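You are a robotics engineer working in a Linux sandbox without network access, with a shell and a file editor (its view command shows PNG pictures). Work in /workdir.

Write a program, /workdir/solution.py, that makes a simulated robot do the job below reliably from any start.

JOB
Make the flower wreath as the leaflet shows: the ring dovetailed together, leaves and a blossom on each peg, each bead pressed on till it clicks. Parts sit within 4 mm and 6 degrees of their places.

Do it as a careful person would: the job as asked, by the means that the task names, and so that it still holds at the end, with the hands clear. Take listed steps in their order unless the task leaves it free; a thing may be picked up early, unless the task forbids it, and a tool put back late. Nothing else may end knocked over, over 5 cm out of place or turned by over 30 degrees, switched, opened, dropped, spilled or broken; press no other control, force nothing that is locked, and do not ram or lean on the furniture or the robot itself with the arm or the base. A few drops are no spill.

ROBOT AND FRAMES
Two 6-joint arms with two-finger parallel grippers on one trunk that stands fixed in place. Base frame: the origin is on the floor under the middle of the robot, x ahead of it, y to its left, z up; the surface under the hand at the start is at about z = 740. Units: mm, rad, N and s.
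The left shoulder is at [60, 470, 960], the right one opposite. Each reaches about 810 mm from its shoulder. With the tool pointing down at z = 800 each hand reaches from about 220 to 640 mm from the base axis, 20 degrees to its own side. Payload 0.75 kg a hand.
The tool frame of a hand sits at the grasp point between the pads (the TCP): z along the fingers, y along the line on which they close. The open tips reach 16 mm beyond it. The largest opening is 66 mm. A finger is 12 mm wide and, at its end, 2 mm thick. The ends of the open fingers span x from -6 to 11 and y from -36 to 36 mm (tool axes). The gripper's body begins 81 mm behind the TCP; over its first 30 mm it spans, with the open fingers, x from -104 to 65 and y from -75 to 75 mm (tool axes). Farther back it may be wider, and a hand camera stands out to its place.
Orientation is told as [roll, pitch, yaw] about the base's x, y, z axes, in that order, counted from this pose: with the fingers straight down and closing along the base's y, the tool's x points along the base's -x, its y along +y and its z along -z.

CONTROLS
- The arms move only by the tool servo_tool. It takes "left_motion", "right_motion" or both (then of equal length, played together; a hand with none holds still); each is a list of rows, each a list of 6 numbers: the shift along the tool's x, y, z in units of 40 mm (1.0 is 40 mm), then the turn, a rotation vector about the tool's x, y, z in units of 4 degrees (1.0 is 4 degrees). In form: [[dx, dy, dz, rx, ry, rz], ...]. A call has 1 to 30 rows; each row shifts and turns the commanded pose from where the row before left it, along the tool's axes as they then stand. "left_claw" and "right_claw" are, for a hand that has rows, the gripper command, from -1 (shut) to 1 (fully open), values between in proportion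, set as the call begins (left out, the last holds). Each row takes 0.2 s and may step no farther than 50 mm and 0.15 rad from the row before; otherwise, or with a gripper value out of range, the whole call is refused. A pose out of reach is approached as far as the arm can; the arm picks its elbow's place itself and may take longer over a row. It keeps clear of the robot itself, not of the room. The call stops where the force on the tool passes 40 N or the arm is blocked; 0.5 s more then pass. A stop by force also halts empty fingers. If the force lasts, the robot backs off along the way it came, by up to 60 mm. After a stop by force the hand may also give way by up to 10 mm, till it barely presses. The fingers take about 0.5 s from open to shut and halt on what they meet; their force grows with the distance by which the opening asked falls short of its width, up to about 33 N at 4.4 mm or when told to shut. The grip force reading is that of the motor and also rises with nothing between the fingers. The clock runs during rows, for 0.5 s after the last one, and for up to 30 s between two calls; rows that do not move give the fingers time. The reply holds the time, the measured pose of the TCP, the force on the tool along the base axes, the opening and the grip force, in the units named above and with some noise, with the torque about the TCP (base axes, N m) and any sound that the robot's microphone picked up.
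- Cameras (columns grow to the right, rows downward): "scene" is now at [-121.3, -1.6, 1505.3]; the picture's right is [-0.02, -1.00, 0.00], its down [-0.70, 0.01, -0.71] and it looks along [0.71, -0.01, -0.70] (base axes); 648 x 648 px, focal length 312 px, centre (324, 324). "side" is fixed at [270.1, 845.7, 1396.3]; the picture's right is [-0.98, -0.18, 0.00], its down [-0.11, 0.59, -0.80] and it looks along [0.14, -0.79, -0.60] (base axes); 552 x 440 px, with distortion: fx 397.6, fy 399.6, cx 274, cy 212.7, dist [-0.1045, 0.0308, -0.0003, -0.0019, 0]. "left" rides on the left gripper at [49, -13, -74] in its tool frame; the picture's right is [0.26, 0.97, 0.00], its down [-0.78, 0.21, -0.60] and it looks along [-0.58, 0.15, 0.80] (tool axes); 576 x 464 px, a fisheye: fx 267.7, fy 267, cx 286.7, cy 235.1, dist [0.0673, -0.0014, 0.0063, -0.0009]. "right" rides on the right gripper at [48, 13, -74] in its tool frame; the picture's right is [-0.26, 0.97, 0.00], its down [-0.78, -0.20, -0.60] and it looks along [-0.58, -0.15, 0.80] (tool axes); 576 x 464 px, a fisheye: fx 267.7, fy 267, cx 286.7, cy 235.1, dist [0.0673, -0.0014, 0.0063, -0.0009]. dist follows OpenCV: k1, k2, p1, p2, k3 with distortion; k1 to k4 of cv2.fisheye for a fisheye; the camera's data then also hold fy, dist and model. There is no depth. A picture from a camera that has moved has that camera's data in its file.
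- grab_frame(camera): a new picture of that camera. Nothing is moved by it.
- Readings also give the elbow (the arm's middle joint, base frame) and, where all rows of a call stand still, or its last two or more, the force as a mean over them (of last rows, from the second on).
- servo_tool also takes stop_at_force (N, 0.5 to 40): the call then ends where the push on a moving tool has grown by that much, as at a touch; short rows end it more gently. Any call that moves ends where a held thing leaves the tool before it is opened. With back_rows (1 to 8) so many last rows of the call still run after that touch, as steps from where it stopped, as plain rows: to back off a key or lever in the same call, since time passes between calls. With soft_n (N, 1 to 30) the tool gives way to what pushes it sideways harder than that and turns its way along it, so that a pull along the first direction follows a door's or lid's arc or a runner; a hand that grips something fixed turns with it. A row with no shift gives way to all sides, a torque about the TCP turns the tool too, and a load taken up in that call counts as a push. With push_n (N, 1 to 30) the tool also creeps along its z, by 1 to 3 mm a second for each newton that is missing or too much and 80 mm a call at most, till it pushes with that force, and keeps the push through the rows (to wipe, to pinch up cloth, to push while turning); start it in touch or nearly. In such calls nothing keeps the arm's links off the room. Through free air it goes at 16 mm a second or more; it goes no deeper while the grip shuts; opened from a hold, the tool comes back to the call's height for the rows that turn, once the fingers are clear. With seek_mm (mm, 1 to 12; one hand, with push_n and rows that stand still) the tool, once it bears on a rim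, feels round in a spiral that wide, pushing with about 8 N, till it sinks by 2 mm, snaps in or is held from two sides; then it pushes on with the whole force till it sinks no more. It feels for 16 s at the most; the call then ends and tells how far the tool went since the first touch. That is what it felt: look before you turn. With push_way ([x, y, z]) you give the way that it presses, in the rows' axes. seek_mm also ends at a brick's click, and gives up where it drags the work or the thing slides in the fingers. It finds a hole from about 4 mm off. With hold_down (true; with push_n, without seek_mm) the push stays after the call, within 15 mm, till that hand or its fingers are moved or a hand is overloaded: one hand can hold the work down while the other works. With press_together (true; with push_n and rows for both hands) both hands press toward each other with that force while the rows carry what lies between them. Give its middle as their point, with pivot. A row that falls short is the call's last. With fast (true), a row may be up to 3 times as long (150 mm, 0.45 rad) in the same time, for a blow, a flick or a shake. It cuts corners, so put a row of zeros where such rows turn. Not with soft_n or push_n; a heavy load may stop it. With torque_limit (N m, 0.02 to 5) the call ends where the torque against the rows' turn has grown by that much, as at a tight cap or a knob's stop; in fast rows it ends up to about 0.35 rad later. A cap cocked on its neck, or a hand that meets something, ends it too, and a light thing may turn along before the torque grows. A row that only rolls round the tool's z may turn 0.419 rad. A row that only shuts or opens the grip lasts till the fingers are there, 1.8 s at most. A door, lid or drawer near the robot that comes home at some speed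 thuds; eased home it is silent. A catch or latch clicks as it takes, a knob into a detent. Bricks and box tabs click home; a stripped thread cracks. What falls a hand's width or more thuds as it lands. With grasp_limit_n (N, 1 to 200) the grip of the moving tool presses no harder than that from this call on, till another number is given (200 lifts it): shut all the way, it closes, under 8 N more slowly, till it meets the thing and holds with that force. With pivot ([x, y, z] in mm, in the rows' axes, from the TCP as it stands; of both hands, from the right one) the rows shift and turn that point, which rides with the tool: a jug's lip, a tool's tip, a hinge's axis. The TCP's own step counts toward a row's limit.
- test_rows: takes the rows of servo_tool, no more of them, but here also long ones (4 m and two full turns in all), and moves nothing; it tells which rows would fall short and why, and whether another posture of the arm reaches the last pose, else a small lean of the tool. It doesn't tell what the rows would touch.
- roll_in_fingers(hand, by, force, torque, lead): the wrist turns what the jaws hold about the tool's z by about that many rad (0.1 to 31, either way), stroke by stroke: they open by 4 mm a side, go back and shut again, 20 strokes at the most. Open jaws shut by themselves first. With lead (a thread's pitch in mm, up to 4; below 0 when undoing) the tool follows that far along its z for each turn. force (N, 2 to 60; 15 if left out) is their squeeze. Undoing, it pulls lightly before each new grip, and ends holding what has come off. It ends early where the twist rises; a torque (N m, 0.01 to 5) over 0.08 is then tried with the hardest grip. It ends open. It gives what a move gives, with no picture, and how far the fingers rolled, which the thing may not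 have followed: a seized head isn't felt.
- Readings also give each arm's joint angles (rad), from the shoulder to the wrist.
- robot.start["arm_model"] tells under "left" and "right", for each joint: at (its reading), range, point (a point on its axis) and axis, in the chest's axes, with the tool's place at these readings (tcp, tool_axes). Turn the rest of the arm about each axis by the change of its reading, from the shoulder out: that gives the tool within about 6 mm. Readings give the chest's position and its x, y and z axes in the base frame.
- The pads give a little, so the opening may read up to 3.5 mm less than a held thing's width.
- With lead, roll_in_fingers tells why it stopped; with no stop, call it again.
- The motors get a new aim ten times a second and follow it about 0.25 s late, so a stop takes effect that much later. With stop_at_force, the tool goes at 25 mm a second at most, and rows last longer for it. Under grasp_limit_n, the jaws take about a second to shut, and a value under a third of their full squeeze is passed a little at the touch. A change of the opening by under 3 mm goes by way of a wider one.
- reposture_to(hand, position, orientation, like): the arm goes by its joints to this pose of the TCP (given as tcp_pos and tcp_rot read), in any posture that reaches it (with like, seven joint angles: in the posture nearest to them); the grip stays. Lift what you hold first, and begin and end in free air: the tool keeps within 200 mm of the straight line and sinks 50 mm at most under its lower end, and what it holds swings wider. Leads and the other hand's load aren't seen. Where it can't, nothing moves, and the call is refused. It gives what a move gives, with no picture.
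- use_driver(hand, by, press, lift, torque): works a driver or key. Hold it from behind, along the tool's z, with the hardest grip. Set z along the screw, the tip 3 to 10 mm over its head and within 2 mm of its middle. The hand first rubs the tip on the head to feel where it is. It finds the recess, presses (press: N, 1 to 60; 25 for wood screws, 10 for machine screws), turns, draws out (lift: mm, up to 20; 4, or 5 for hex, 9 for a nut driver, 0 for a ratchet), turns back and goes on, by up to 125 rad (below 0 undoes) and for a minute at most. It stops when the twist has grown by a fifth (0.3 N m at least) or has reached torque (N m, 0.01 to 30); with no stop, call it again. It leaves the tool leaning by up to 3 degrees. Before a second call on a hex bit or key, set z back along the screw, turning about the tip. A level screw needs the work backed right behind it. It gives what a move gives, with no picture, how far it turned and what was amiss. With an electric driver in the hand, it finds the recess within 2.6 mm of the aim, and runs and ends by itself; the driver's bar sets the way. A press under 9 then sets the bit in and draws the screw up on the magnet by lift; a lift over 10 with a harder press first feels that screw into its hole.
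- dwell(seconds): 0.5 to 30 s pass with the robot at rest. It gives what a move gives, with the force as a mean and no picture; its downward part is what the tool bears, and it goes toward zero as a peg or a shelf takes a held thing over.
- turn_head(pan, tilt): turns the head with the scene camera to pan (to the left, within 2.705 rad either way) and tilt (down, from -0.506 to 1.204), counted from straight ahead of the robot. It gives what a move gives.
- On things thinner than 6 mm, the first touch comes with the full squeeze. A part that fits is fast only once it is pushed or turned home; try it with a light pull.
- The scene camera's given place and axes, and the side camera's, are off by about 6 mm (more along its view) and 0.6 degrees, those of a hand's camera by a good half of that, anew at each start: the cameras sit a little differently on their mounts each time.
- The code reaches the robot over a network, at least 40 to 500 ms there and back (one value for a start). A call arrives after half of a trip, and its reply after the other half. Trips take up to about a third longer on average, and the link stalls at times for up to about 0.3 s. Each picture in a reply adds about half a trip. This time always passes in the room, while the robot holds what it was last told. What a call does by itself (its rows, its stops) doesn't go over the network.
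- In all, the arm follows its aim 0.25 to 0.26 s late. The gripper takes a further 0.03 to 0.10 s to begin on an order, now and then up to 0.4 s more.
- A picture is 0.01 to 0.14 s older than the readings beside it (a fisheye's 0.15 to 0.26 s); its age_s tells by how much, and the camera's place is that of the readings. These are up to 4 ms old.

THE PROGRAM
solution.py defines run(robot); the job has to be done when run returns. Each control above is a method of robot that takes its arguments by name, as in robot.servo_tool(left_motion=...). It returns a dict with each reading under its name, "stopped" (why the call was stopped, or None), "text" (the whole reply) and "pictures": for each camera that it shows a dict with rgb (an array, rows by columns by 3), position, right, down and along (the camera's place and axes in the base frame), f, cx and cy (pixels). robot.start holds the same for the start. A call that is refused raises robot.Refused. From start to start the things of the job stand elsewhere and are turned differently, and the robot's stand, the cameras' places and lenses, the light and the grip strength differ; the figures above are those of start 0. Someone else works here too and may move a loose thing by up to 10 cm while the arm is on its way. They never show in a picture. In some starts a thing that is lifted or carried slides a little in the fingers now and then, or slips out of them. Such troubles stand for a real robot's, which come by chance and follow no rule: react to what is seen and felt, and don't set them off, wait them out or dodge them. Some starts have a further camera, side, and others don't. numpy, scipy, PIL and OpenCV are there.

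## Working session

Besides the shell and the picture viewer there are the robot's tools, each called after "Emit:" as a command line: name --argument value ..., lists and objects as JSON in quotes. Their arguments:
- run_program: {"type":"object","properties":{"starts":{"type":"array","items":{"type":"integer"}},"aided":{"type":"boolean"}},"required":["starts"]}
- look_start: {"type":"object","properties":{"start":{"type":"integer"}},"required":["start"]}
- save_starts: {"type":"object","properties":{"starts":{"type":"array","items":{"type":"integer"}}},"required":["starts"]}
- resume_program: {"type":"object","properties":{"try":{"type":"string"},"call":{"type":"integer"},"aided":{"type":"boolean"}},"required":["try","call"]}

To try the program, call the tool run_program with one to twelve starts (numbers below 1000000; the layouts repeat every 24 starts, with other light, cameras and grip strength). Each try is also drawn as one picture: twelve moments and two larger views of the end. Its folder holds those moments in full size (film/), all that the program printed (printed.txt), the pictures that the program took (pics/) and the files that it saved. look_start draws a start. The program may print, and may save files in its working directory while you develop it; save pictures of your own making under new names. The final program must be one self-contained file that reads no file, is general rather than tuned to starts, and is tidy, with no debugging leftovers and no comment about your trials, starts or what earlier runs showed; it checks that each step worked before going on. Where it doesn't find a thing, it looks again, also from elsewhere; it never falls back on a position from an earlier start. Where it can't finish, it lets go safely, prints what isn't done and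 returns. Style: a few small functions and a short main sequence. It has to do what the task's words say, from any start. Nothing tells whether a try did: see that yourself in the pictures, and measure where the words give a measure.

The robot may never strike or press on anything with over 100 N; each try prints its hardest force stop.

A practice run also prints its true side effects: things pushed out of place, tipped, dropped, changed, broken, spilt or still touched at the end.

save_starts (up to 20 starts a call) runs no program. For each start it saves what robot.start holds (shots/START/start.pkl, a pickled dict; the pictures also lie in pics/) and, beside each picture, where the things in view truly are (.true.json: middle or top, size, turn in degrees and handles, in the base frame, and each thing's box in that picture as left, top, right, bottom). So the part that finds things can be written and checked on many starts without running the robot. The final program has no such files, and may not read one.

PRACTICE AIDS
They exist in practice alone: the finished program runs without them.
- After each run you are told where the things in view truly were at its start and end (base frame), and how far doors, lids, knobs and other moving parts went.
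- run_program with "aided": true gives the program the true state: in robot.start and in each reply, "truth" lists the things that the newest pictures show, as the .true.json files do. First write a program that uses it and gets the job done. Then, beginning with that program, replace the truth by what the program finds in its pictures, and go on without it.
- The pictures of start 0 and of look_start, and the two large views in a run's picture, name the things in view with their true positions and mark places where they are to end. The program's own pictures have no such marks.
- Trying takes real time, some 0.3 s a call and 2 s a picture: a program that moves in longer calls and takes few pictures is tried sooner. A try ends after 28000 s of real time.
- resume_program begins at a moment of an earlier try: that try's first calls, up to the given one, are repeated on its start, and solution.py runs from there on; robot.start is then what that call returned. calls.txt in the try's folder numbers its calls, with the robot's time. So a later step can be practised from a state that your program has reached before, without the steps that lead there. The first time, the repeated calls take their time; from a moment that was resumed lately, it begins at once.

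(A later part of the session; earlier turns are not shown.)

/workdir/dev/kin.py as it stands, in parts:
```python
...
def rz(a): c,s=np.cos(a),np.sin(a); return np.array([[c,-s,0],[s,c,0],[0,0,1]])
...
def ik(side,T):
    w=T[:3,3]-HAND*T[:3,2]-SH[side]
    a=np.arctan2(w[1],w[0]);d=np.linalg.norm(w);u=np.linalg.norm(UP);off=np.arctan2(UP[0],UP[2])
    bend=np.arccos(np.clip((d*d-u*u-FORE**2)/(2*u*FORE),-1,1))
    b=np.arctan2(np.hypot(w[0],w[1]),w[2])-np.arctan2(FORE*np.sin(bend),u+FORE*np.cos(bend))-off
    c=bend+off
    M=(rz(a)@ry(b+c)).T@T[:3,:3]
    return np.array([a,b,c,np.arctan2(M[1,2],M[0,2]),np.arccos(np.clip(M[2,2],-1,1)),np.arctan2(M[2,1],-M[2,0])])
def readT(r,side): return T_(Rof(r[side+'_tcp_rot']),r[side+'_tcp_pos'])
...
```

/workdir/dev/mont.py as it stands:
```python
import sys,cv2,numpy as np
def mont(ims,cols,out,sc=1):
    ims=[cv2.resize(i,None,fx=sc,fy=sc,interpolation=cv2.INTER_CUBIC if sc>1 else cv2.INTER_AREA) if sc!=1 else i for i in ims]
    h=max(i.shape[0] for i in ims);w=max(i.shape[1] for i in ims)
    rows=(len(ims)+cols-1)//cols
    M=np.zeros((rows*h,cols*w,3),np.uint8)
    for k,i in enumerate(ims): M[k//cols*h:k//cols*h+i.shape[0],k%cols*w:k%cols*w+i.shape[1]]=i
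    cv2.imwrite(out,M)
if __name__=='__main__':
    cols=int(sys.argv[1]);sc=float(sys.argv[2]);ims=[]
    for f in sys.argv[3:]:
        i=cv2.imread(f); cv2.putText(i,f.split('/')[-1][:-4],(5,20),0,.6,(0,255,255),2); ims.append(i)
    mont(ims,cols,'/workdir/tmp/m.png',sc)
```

```bash
cd /workdir; sed -n '50,200p' solution.py; cat runs/007_start4/printed.txt | head -30; ls runs/007_start4 runs/007_start4/pics | head -80
```

```text
        LOG.append(dict(kind='move',tag=tag,side=s.side,cmd=s.cmd.copy(),r=s.last))
        return s.last
    def go(s,T,hold=0,step=40,**kw): return s.play(between(s.side,s.cmd,T,step)+[T]*hold,**kw)
    def snap(s,tag=''):
        r=s.robot.grab_frame(camera=s.side); LOG.append(dict(kind='pic',tag=tag,side=s.side,pic=r['pictures'][s.side],r=s.last,truth=r.get('truth'),cmd=s.cmd.copy())); return r
def dump(name='log.pkl'): pickle.dump(LOG,open(name,'wb'))
def az(side,p): return np.arctan2(p[1]-SH[side][1],p[0]-SH[side][0])
def okay(side,T):
    q=ik(side,T); return np.linalg.norm(T[:3,3]-HAND*T[:3,2]-SH[side])<590 and q[4]>.5 and abs(q[5])<2.9
def look(A,p,dyaw,pitch,off,tag):
    R=Rof([0,pitch,az(A.side,p)+dyaw]); T=T_(R,np.array(p)-R@np.array(off,float))
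    T[2,3]+=max(0,795-(T@[0,0,16,1])[2])
    if not okay(A.side,T): return
    if np.linalg.norm(A.cmd[:2,3]-T[:2,3])>80:
        U=T_(None,[0,0,30]);A.play(between(A.side,A.cmd,U@A.cmd)+between(A.side,U@A.cmd,U@T)+between(A.side,U@T,T)+[T]*3)
    else: A.go(T,hold=3)
    assert not A.last['stopped'] and 'out of reach' not in A.last['text']
    A.snap(tag)
def run(robot):
    L,R=Arm(robot,'left'),Arm(robot,'right')
    for A,y in((L,520),(R,-520)):
        A.go(T_(Rof([0,0,0]),[300,y,1000]))
        A.last=robot.reposture_to(hand=A.side,position=[300,y,980],orientation=[0,0,0]); A.cmd=T_(Rof([0,0,0]),[300,y,980])
    robot.turn_head(pan=0,tilt=0.9); tr=robot.grab_frame(camera='scene')['truth']
    tr=tr['things'] if isinstance(tr,dict) else tr
    LOG.append(dict(kind='truth',tag='',truth=tr))
    rng=np.random.default_rng(int(tr[0]['centre'][0]))
    for A,y in((L,520),(R,-520)):
        things=[t for t in tr if np.hypot(*(np.array(t['centre'])-SH[A.side])[:2])<640 and t['centre'][0]<660]
        for t in things[:9]:
            p=t['centre'][:2]+[t['foot_top_z'][1]]
            far=np.hypot(*(np.array(p)-SH[A.side])[:2])>540
            look(A,p,0,-.45 if far else 0,(25,0,40),t['name'])
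            look(A,p,rng.uniform(-2.5,2.5)*(0.2 if far else 1),-.4 if far else rng.uniform(-.35,.25),(20,0,50),t['name'])
        t=min([t for t in things if t['name'] in('ring segment','leaf spray')],key=lambda t:abs(np.hypot(*(np.array(t['centre'])-SH[A.side])[:2])-490))
        look(A,t['centre'],0,0,(20,0,40),'fine0');T=A.cmd.copy()
        for k in range(10):
            A.go(T_(None,rng.normal(size=3)*[4,4,2]+[0,0,4])@T,hold=2);A.snap('fine')
        A.go(T_(None,[0,0,30])@T,hold=2);T=A.cmd.copy()
        if A is L:
            for k in range(10): A.go(T,tag='same')
            a=az('left',T[:3,3])
            for k in range(15): A.go(T_(None,rz(a)@[.3*k,0,0])@T,tag='rad')
            for k in range(15): A.go(T_(None,rz(a)@[4.2,.3*k,0])@T,tag='tan')
            for k in range(8):
                A.cmd=T_(None,rng.normal(size=3)*3)@T
                A.last=robot.reposture_to(hand='left',position=A.cmd[:3,3].tolist(),orientation=Rot.from_matrix(T[:3,:3]@R0).as_euler('xyz').tolist())
                LOG.append(dict(kind='move',tag='repo',side='left',cmd=A.cmd.copy(),r=A.last))
        A.go(T_(None,[0,0,80])@T); A.go(T_(Rof([0,0,0]),[380,y*1.25,900]));A.go(T_(Rof([0,.2,0]),[380,y*1.25,850]))
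        for c in (1,.3,-.3,-.7):
            A.go(A.cmd,hold=4,claw=c);A.snap('finger')
        A.go(T_(Rof([0,0,0]),[300,y,980]),claw=1)
    dump()
runs/007_start4:
calls.txt
film
film.png
log.pkl
pics
printed.txt
solution.py

runs/007_start4/pics:
000_left.json
000_left.png
000_right.json
000_right.png
000_scene.json
000_scene.png
000_side.json
000_side.png
007_scene.json
007_scene.png
009_left.json
009_left.png
012_left.json
012_left.png
014_left.json
014_left.png
017_left.json
017_left.png
019_left.json
019_left.png
022_left.json
022_left.png
024_left.json
024_left.png
027_left.json
027_left.png
030_left.json
030_left.png
032_left.json
032_left.png
035_left.json
035_left.png
037_left.json
037_left.png
039_left.json
039_left.png
041_left.json
041_left.png
044_left.json
044_left.png
046_left.json
046_left.png
048_left.json
048_left.png
050_left.json
050_left.png
053_left.json
053_left.png
055_left.json
055_left.png
057_left.json
057_left.png
121_left.json
121_left.png
123_left.json
123_left.png
125_left.json
125_left.png
128_left.json
128_left.png
131_right.json
131_right.png
134_right.json
134_right.png
137_right.json
137_right.png
139_right.json
139_right.png
142_right.json
142_right.png
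```

View /workdir/start0/pics/000_scene.png

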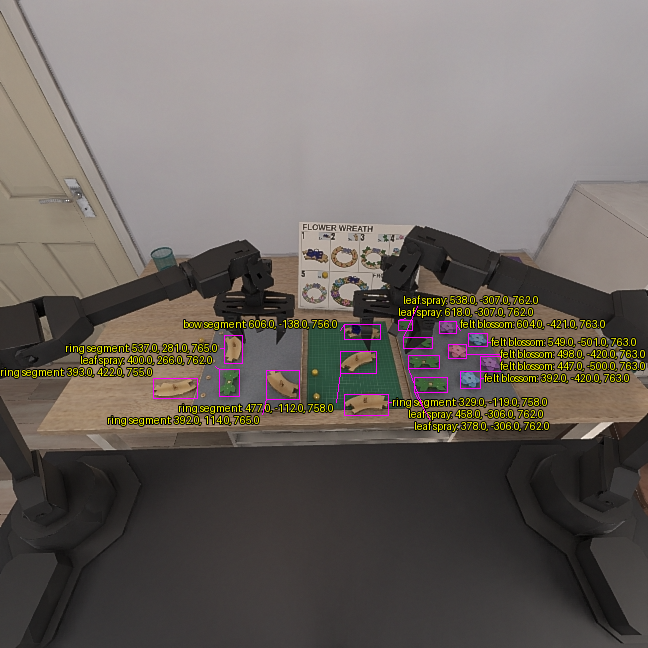

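```bash
cd /workdir; cat > /tmp/a.py <<'E'
import sys; sys.path.insert(0,'dev')
from mont import *
ims=[cv2.imread(f'runs/007_start{s}/pics/007_scene.png')[170:420,60:600] for s in (4,7,14,18)]
mont(ims,2,'tmp/m.png',1.8)
E
python3 /tmp/a.py; python3 dev/mont.py 3 1 runs/003_start0/pics/008_right.png runs/003_start0/pics/010_right.png runs/003_start0/pics/019_right.png; cp tmp/m.png tmp/m2.png;python3 /tmp/a.py
```

```text
(no output)
```

View /workdir/tmp/m.png

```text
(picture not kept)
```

View /workdir/tmp/m2.png

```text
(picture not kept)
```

```bash
cd /workdir; cat > /tmp/a.py <<'E'
import sys; sys.path.insert(0,'dev')
from kin import *
np.set_printoptions(precision=2,suppress=True,linewidth=220)
for s in (4,7):
    L=pickle.load(open(f'runs/007_start{s}/log.pkl','rb'))
    print('start',s)
    for e in L:
        if e['kind']=='move' and e['tag'] in('same','rad','tan','repo'):
            T=readT(e['r'],'left');C=e['cmd']
            a=np.arctan2(C[1,3]-470,C[0,3]-60)
            if e['tag']=='same': C0=C;a0=a
            print(e['tag'],rz(-a0)@(C[:3,3]-C0[:3,3]),rz(-a0)@(T[:3,3]-C0[:3,3]),1e3*(ik('left',C)-ik('left',T)),e['r']['left_ft_force'],round(e['r']['clock'],1))
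E
python3 /tmp/a.py
```

```text
start 4
same [0. 0. 0.] [ -8.77  -0.03 -30.  ] [  0.08 -52.31  -7.98  -0.07   3.28  -1.08] [0.0, 0.6, -3.2] 65.6
same [0. 0. 0.] [ -8.33   0.2  -29.4 ] [ -0.36 -52.3   -5.8   -0.09   2.09  -1.51] [-0.3, 0.3, -3.4] 66.5
same [0. 0. 0.] [ -8.06   0.12 -28.9 ] [ -0.2  -51.03  -6.37  -0.08   3.4   -1.36] [1.4, -0.4, -4.0] 67.4
same [0. 0. 0.] [ -7.92  -0.14 -28.8 ] [  0.29 -51.41  -5.27  -0.05   2.69  -0.88] [1.4, -0.1, -3.8] 68.3
same [0. 0. 0.] [ -7.69  -0.14 -28.3 ] [  0.3  -50.74  -4.74  -0.11   2.48  -1.85] [1.2, -0.6, -3.3] 69.2
same [0. 0. 0.] [ -7.69  -0.14 -27.8 ] [  0.3  -50.    -4.38  -0.11   1.38  -1.85] [2.0, -0.9, -2.8] 70.0
same [0. 0. 0.] [ -7.47  -0.13 -27.4 ] [  0.27 -48.71  -5.36  -0.05   3.07  -0.9 ] [1.3, -1.3, -2.9] 71.0
same [0. 0. 0.] [ -6.93  -0.3  -27.1 ] [  0.57 -50.31  -1.2   -0.03   0.51  -0.6 ] [2.1, 0.2, -3.2] 71.8
same [0. 0. 0.] [ -6.79  -0.34 -26.7 ] [  0.65 -50.23   0.08  -0.03  -0.85  -0.52] [2.7, -0.1, -2.4] 72.7
same [0. 0. 0.] [ -6.62  -0.24 -26.3 ] [  0.49 -48.77  -1.24  -0.09   1.    -1.66] [1.8, -1.9, -1.4] 73.6
rad [0. 0. 0.] [ -6.39  -0.24 -26.  ] [  0.48 -49.18   0.62  -0.09  -0.45  -1.67] [1.4, -1.8, -2.6] 74.5
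rad [ 0.3 -0.   0. ] [ -6.61  -0.47 -25.6 ] [  0.91 -45.06  -5.76  -0.06   3.82  -1.25] [3.9, -1.1, -2.7] 75.4
rad [0.6 0.  0. ] [ -6.48  -0.51 -25.3 ] [  0.98 -43.96  -6.74  -0.06   3.7   -1.18] [2.2, -1.6, -3.2] 76.2
rad [ 0.9 -0.   0. ] [ -6.21  -0.37 -24.9 ] [  0.69 -43.22  -6.7    0.02   2.91   0.5 ] [0.9, -1.1, -2.2] 77.1
rad [ 1.2 -0.   0. ] [ -6.08  -0.41 -24.6 ] [  0.76 -42.12  -7.68   0.03   2.8    0.57] [0.0, 0.0, -3.2] 78.0
rad [1.5 0.  0. ] [ -5.14  -0.48 -23.2 ] [  0.52 -40.19  -6.27   1.07   2.45  -0.  ] [-3.0, 2.1, -2.0] 78.9
rad [ 1.8 -0.   0. ] [ -4.87  -0.56 -22.8 ] [  1.07 -39.47  -6.17  -0.05   1.64  -1.1 ] [-2.6, 2.6, -1.5] 79.8
rad [ 2.1 -0.   0. ] [ -4.47  -0.46 -21.5 ] [  0.87 -36.4   -7.33  -0.01   1.73  -0.31] [-3.1, 2.0, -2.5] 80.7
rad [ 2.4 -0.   0. ] [ -4.11  -0.49 -21.1 ] [  0.93 -34.47  -9.51  -0.01   3.98  -0.25] [-3.0, 0.9, -1.7] 81.5
rad [ 2.7 -0.   0. ] [ -3.92  -0.62 -20.7 ] [  1.17 -33.42 -10.06  -0.     3.48  -0.01] [-1.7, 1.7, -1.9] 82.4
rad [3. 0. 0.] [ -3.7   -0.62 -20.3 ] [  1.16 -31.75 -11.77  -0.     4.53  -0.02] [-3.2, 2.7, -2.2] 83.3
rad [ 3.3 -0.   0. ] [ -3.34  -0.65 -19.5 ] [  1.23 -30.82 -10.69   0.     2.5    0.04] [-4.3, 2.3, -1.3] 84.2
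rad [ 3.6 -0.   0. ] [ -3.12  -0.65 -19.2 ] [  1.22 -30.07 -11.02   0.     2.09   0.03] [-2.9, 2.5, -1.6] 85.1
rad [3.9 0.  0. ] [ -2.98  -0.69 -19.  ] [  1.31 -27.55 -15.04  -0.03   5.59  -0.86] [-4.2, 1.0, -0.9] 86.0
rad [ 4.2 -0.   0. ] [ -2.76  -0.68 -18.7 ] [  1.3  -26.8  -15.37  -0.03   5.18  -0.88] [-3.3, 1.4, -1.4] 87.0
tan [ 4.2 -0.   0. ] [ -2.22  -0.63 -18.1 ] [  1.17 -26.47 -13.84  -0.     5.31  -0.01] [-5.1, 2.4, -1.9] 87.8
tan [4.2 0.3 0. ] [ -2.    -0.62 -17.8 ] [  1.72 -26.92 -11.92  -0.     3.83   0.54] [-3.9, 2.1, -1.4] 88.7
tan [4.2 0.6 0. ] [ -1.91  -0.57 -17.7 ] [  2.19 -27.12 -11.17  -0.     3.29   1.01] [-4.4, 1.7, -1.7] 89.6
tan [4.2 0.9 0. ] [ -1.78  -0.61 -17.5 ] [  2.8  -25.79 -12.96   0.07   5.75   3.59] [0.4, -0.8, -0.8] 90.5
tan [4.2 1.2 0. ] [ -1.69  -0.57 -17.4 ] [  3.27 -25.99 -12.22   0.06   5.21   4.06] [-0.2, 0.4, -1.2] 91.4
tan [4.2 1.5 0. ] [ -1.71   0.1  -16.7 ] [  2.58 -24.95 -11.74   0.02   3.69   3.39] [-5.6, 2.8, -2.0] 92.3
tan [4.2 1.8 0. ] [ -1.44   0.24 -16.5 ] [  2.88 -25.7   -9.59   0.01   2.29   3.69] [-0.7, 0.0, -1.3] 93.2
tan [4.2 2.1 0. ] [ -1.04   0.34 -15.8 ] [  3.25 -24.71  -8.96   0.01   2.67   4.06] [-5.8, 2.0, -1.7] 94.0
tan [4.2 2.4 0. ] [ -0.82   0.35 -15.6 ] [  3.79 -25.31  -7.12   0.01   1.43   4.61] [-4.3, 2.9, -1.3] 94.9
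tan [4.2 2.7 0. ] [ -0.62   1.47 -15.6 ] [  2.27 -26.08  -5.65  -0.06   0.73   3.11] [-0.4, -0.3, -1.4] 95.8
tan [4.2 3.  0. ] [ -0.58   1.61 -15.5 ] [  2.58 -26.09  -5.26  -0.07   0.35   3.42] [-0.2, 0.0, -1.6] 96.7
tan [4.2 3.3 0. ] [ -0.83   2.5  -15.4 ] [  1.49 -24.21  -8.49  -0.12   2.7    2.34] [-2.4, 0.5, -0.8] 97.6
tan [4.2 3.6 0. ] [ -0.79   2.63 -15.3 ] [  1.8  -24.23  -8.1   -0.13   2.33   2.65] [-1.4, -0.5, -1.4] 98.5
tan [4.2 3.9 0. ] [ -0.7    2.68 -15.2 ] [  2.27 -24.43  -7.36  -0.13   1.79   3.12] [-1.9, -0.4, -1.3] 99.4
tan [4.2 4.2 0. ] [ -0.61   2.72 -15.1 ] [  2.74 -24.63  -6.63  -0.13   1.25   3.59] [-1.1, -0.3, -1.0] 100.3
repo [ 3.59  0.09 -2.42] [ -0.14   1.84 -15.8 ] [ -3.24 -25.23   0.58  -0.08  -3.35  -2.4 ] [5.3, -2.9, 0.6] 101.2
repo [-1.75 -0.58 -3.01] [ -7.81   0.71 -26.5 ] [ -2.41 -45.85   2.96  -0.07  -4.12  -2.57] [9.8, -4.8, -1.7] 102.1
repo [-1.77 -4.16  0.49] [ -8.21  -2.57 -26.4 ] [ -3.02 -48.79  -3.57   0.23   5.35  -3.28] [9.2, -4.9, -2.7] 103.0
repo [ 3.44 -3.48  0.34] [ -3.33  -2.8  -18.4 ] [ -1.26 -27.58 -14.13   0.19   4.71  -1.51] [-3.3, 2.9, -2.5] 103.9
repo [ 4.5  -0.05 -2.76] [ -1.21  -1.67 -16.1 ] [  3.02 -17.42 -14.14   0.09   3.56   2.81] [-6.5, 3.2, -0.4] 104.8
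repo [-2.02 -1.03  0.24] [ -7.85  -1.13 -24.4 ] [  0.17 -47.87   2.7    0.09  -1.83  -0.04] [9.2, -5.2, -2.0] 105.7
repo [-1.66 -2.26 -1.04] [ -8.33  -1.5  -25.5 ] [ -1.45 -44.62  -2.84   0.13   0.47  -1.67] [8.8, -4.8, -2.0] 106.6
repo [ 3.96  0.75 -0.78] [ -2.64  -0.28 -17.9 ] [  1.91 -21.41 -19.96   0.04  10.38   2.71] [-6.0, 2.6, -0.3] 107.6
start 7
same [0. 0. 0.] [ -9.89   1.34 -23.5 ] [ -2.32 -39.45 -19.03  -1.46   9.48  -5.16] [0.3, 0.2, -3.8] 69.8
same [0. 0. 0.] [ -9.53   1.29 -23.1 ] [ -2.23 -38.59 -18.98  -1.45  10.58  -5.08] [0.5, 0.0, -4.1] 70.9
same [0. 0. 0.] [ -9.47   1.37 -22.7 ] [ -2.39 -38.08 -18.37  -1.46   9.46  -5.23] [0.8, -1.2, -2.9] 71.9
same [0. 0. 0.] [ -9.25   1.32 -22.4 ] [ -1.84 -37.59 -18.08  -2.61   9.68  -5.13] [1.8, -1.2, -3.0] 73.0
same [0. 0. 0.] [ -8.75   1.28 -22.1 ] [ -1.77 -38.51 -15.21  -2.6    7.73  -5.06] [1.8, -1.0, -2.9] 74.0
same [0. 0. 0.] [ -8.6    1.15 -21.7 ] [ -1.5  -37.06 -16.26  -2.58   9.34  -4.81] [0.8, -0.3, -3.2] 75.1
same [0. 0. 0.] [ -8.66   1.08 -21.2 ] [ -1.34 -36.   -16.28  -2.57   8.29  -4.65] [1.5, -1.2, -3.1] 76.1
same [0. 0. 0.] [ -8.52   1.09 -20.9 ] [ -1.38 -34.7  -17.45  -2.51  10.16  -3.72] [1.4, -2.0, -2.8] 77.1
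same [0. 0. 0.] [ -8.09   0.98 -20.7 ] [ -1.15 -35.61 -14.99  -2.5    8.61  -3.5 ] [1.5, -1.1, -2.5] 78.2
same [0. 0. 0.] [ -7.95   0.99 -20.4 ] [ -1.18 -35.5  -14.03  -2.5    7.54  -3.53] [1.6, -1.5, -2.0] 79.2
rad [0. 0. 0.] [ -8.02   1.05 -20.2 ] [ -1.3  -34.34 -15.37  -2.55   8.72  -4.62] [1.7, -1.2, -2.6] 80.2
rad [0.3 0.  0. ] [ -7.81   1.   -19.9 ] [ -1.18 -33.55 -15.62  -2.54   8.18  -4.51] [-0.2, 0.6, -3.6] 81.3
rad [ 0.6 -0.   0. ] [ -7.67   1.01 -19.5 ] [ -1.21 -31.18 -18.33  -2.53  10.53  -4.54] [-0.2, 1.1, -2.0] 82.3
rad [0.9 0.  0. ] [ -7.45   0.96 -19.1 ] [ -1.09 -30.22 -18.51  -2.52   9.75  -4.43] [-0.9, 2.3, -1.8] 83.4
rad [ 1.2 -0.   0. ] [ -6.93   0.64 -18.9 ] [ -0.44 -29.3  -19.34  -2.48  11.65  -3.79] [-0.6, 2.1, -2.3] 84.4
rad [1.5 0.  0. ] [ -6.65   0.66 -18.6 ] [ -0.48 -28.7  -19.24  -2.48  10.95  -3.84] [-0.4, 2.3, -3.1] 85.5
rad [1.8 0.  0. ] [ -5.94   0.72 -17.3 ] [ -0.6  -26.44 -18.29  -2.48   9.74  -3.97] [-0.5, 1.9, -2.8] 86.5
rad [2.1 0.  0. ] [ -4.87   0.59 -16.1 ] [ -0.34 -24.26 -17.54  -2.41  10.8   -2.74] [-1.6, 2.5, -1.5] 87.6
rad [ 2.4 -0.   0. ] [ -4.59   0.61 -15.8 ] [ -0.39 -23.67 -17.43  -2.41  10.11  -2.79] [-2.8, 2.0, -1.4] 88.6
rad [2.7 0.  0. ] [ -4.01   0.51 -15.6 ] [ -0.17 -22.92 -17.96  -2.43  11.89  -3.57] [-2.0, 1.7, -1.3] 89.7
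rad [ 3. -0.  0.] [ -3.73   0.53 -15.4 ] [ -0.22 -22.5  -17.92  -2.43  11.43  -3.61] [-1.5, 1.3, -2.0] 90.7
rad [3.3 0.  0. ] [ -3.59   0.54 -15.1 ] [ -0.24 -20.91 -19.65  -2.42  12.56  -3.64] [-2.0, 1.7, -1.5] 91.8
rad [ 3.6 -0.   0. ] [ -3.3    0.42 -14.2 ] [  0.01 -19.34 -19.03  -2.41  10.38  -3.4 ] [-2.8, 3.4, -1.3] 92.8
rad [3.9 0.  0. ] [ -3.02   0.58 -13.5 ] [ -0.33 -18.66 -17.59  -2.42   7.26  -3.74] [-2.2, 3.6, -0.8] 93.8
rad [ 4.2 -0.   0. ] [ -2.73   0.46 -13.2 ] [ -0.08 -17.52 -18.49  -2.41   8.02  -3.5 ] [-1.9, 3.3, -1.2] 94.9
tan [ 4.2 -0.   0. ] [ -2.52   0.41 -13.  ] [  0.03 -17.82 -17.16  -2.4    6.99  -3.39] [-2.0, 3.2, -1.3] 95.9
tan [4.2 0.3 0. ] [ -1.82   0.61 -12.6 ] [  0.24 -18.01 -15.24  -2.41   7.27  -3.18] [-2.4, 2.3, 0.5] 97.0
tan [4.2 0.6 0. ] [ -1.6    0.55 -12.5 ] [  0.56 -17.89 -15.06  -1.28   7.96  -3.38] [-1.7, 3.1, -0.6] 98.0
tan [4.2 0.9 0. ] [ -1.46   0.56 -12.3 ] [  1.17 -17.98 -14.14  -1.28   7.13  -2.78] [-0.4, 1.2, -0.9] 99.0
tan [4.2 1.2 0. ] [ -1.33   0.71 -12.2 ] [  1.48 -18.2  -13.36  -1.29   6.56  -2.47] [-3.3, 2.9, -0.4] 100.1
tan [4.2 1.5 0. ] [ -1.17   0.44 -12.1 ] [  2.67 -18.51 -12.4   -1.27   5.92  -1.28] [-2.0, 3.6, -0.3] 101.2
tan [4.2 1.8 0. ] [ -1.02   1.23 -11.8 ] [  2.03 -17.26 -13.51  -2.37   7.78   0.6 ] [-2.0, 2.0, -0.8] 102.2
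tan [4.2 2.1 0. ] [ -0.95   1.31 -11.7 ] [  2.5  -17.29 -13.08  -2.38   7.38   1.07] [-0.9, 1.2, 0.0] 103.2
tan [4.2 2.4 0. ] [ -0.81   1.32 -11.6 ] [  3.1  -17.54 -12.24  -2.38   6.79   1.67] [-0.8, 0.7, -0.4] 104.3
tan [4.2 2.7 0. ] [ -0.72   2.04 -11.7 ] [  2.24 -17.96 -11.85  -2.41   6.82   0.82] [-2.1, 1.2, -1.1] 105.3
tan [4.2 3.  0. ] [ -0.59   2.19 -11.6 ] [  2.55 -18.18 -11.06  -2.42   6.26   1.13] [-0.5, 0.1, -0.8] 106.3
tan [4.2 3.3 0. ] [ -0.67   2.25 -11.6 ] [  3.03 -17.95 -11.49  -2.43   6.45   1.62] [0.1, -0.1, 0.2] 107.4
tan [4.2 3.6 0. ] [ -0.6    2.33 -11.5 ] [  3.5  -17.97 -11.06  -2.43   6.05   2.09] [-1.2, 0.2, -0.4] 108.4
tan [4.2 3.9 0. ] [ -0.45   3.12 -11.4 ] [  2.48 -18.26 -10.15  -2.47   5.43   1.09] [-1.9, 1.8, -0.2] 109.5
tan [4.2 4.2 0. ] [ -0.46   3.26 -11.3 ] [  2.81 -18.06 -10.14  -2.48   5.21   1.42] [-0.9, -0.8, -0.1] 110.5
repo [ 2.04  6.16 -1.8 ] [ -0.92   4.57 -12.1 ] [  4.2  -20.48  -2.05  -2.53   1.55   2.85] [2.0, -3.1, -0.3] 111.6
repo [ 2.33  2.   -1.64] [ -1.49   3.75 -13.1 ] [ -2.78 -21.1   -5.36  -2.51   3.48  -4.14] [1.4, -0.5, 0.2] 112.7
repo [ 0.85 -0.75 -0.88] [ -2.59   1.4  -13.8 ] [ -3.64 -25.88  -2.37  -2.4    3.26  -5.05] [3.2, -4.0, -0.3] 113.7
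repo [ 2.55  0.77 -0.32] [ -2.88   0.6  -14.1 ] [  1.26 -21.86 -12.89  -2.41   8.76  -2.15] [-0.2, 1.1, -0.4] 114.8
repo [-1.71 -6.14  4.28] [ -5.3   -4.98 -15.5 ] [ -1.63 -41.38  -0.76  -2.01   9.12  -5.23] [4.4, -4.9, -1.8] 115.8
repo [-1.21  0.74  0.6 ] [ -6.07  -0.36 -15.9 ] [  3.2  -32.46  -4.44  -2.38   3.91  -0.21] [4.1, -4.4, -0.7] 116.9
repo [-3.22 -2.13 -0.58] [ -8.48  -0.4  -18.9 ] [ -2.74 -38.24  -1.3   -2.4    0.54  -6.14] [5.2, -5.2, -1.5] 117.9
repo [ 0.24 -3.99  4.92] [ -8.4   -2.45 -16.1 ] [ -2.32 -35.01 -17.24  -2.18   8.25  -5.85] [-0.9, 0.7, -2.2] 119.0
```

```bash
cd /workdir; python3 dev/mont.py 4 .8 $(ls runs/007_start4/pics/*_left.png | sed -n '2,13p')
```

```text
(no output)
```

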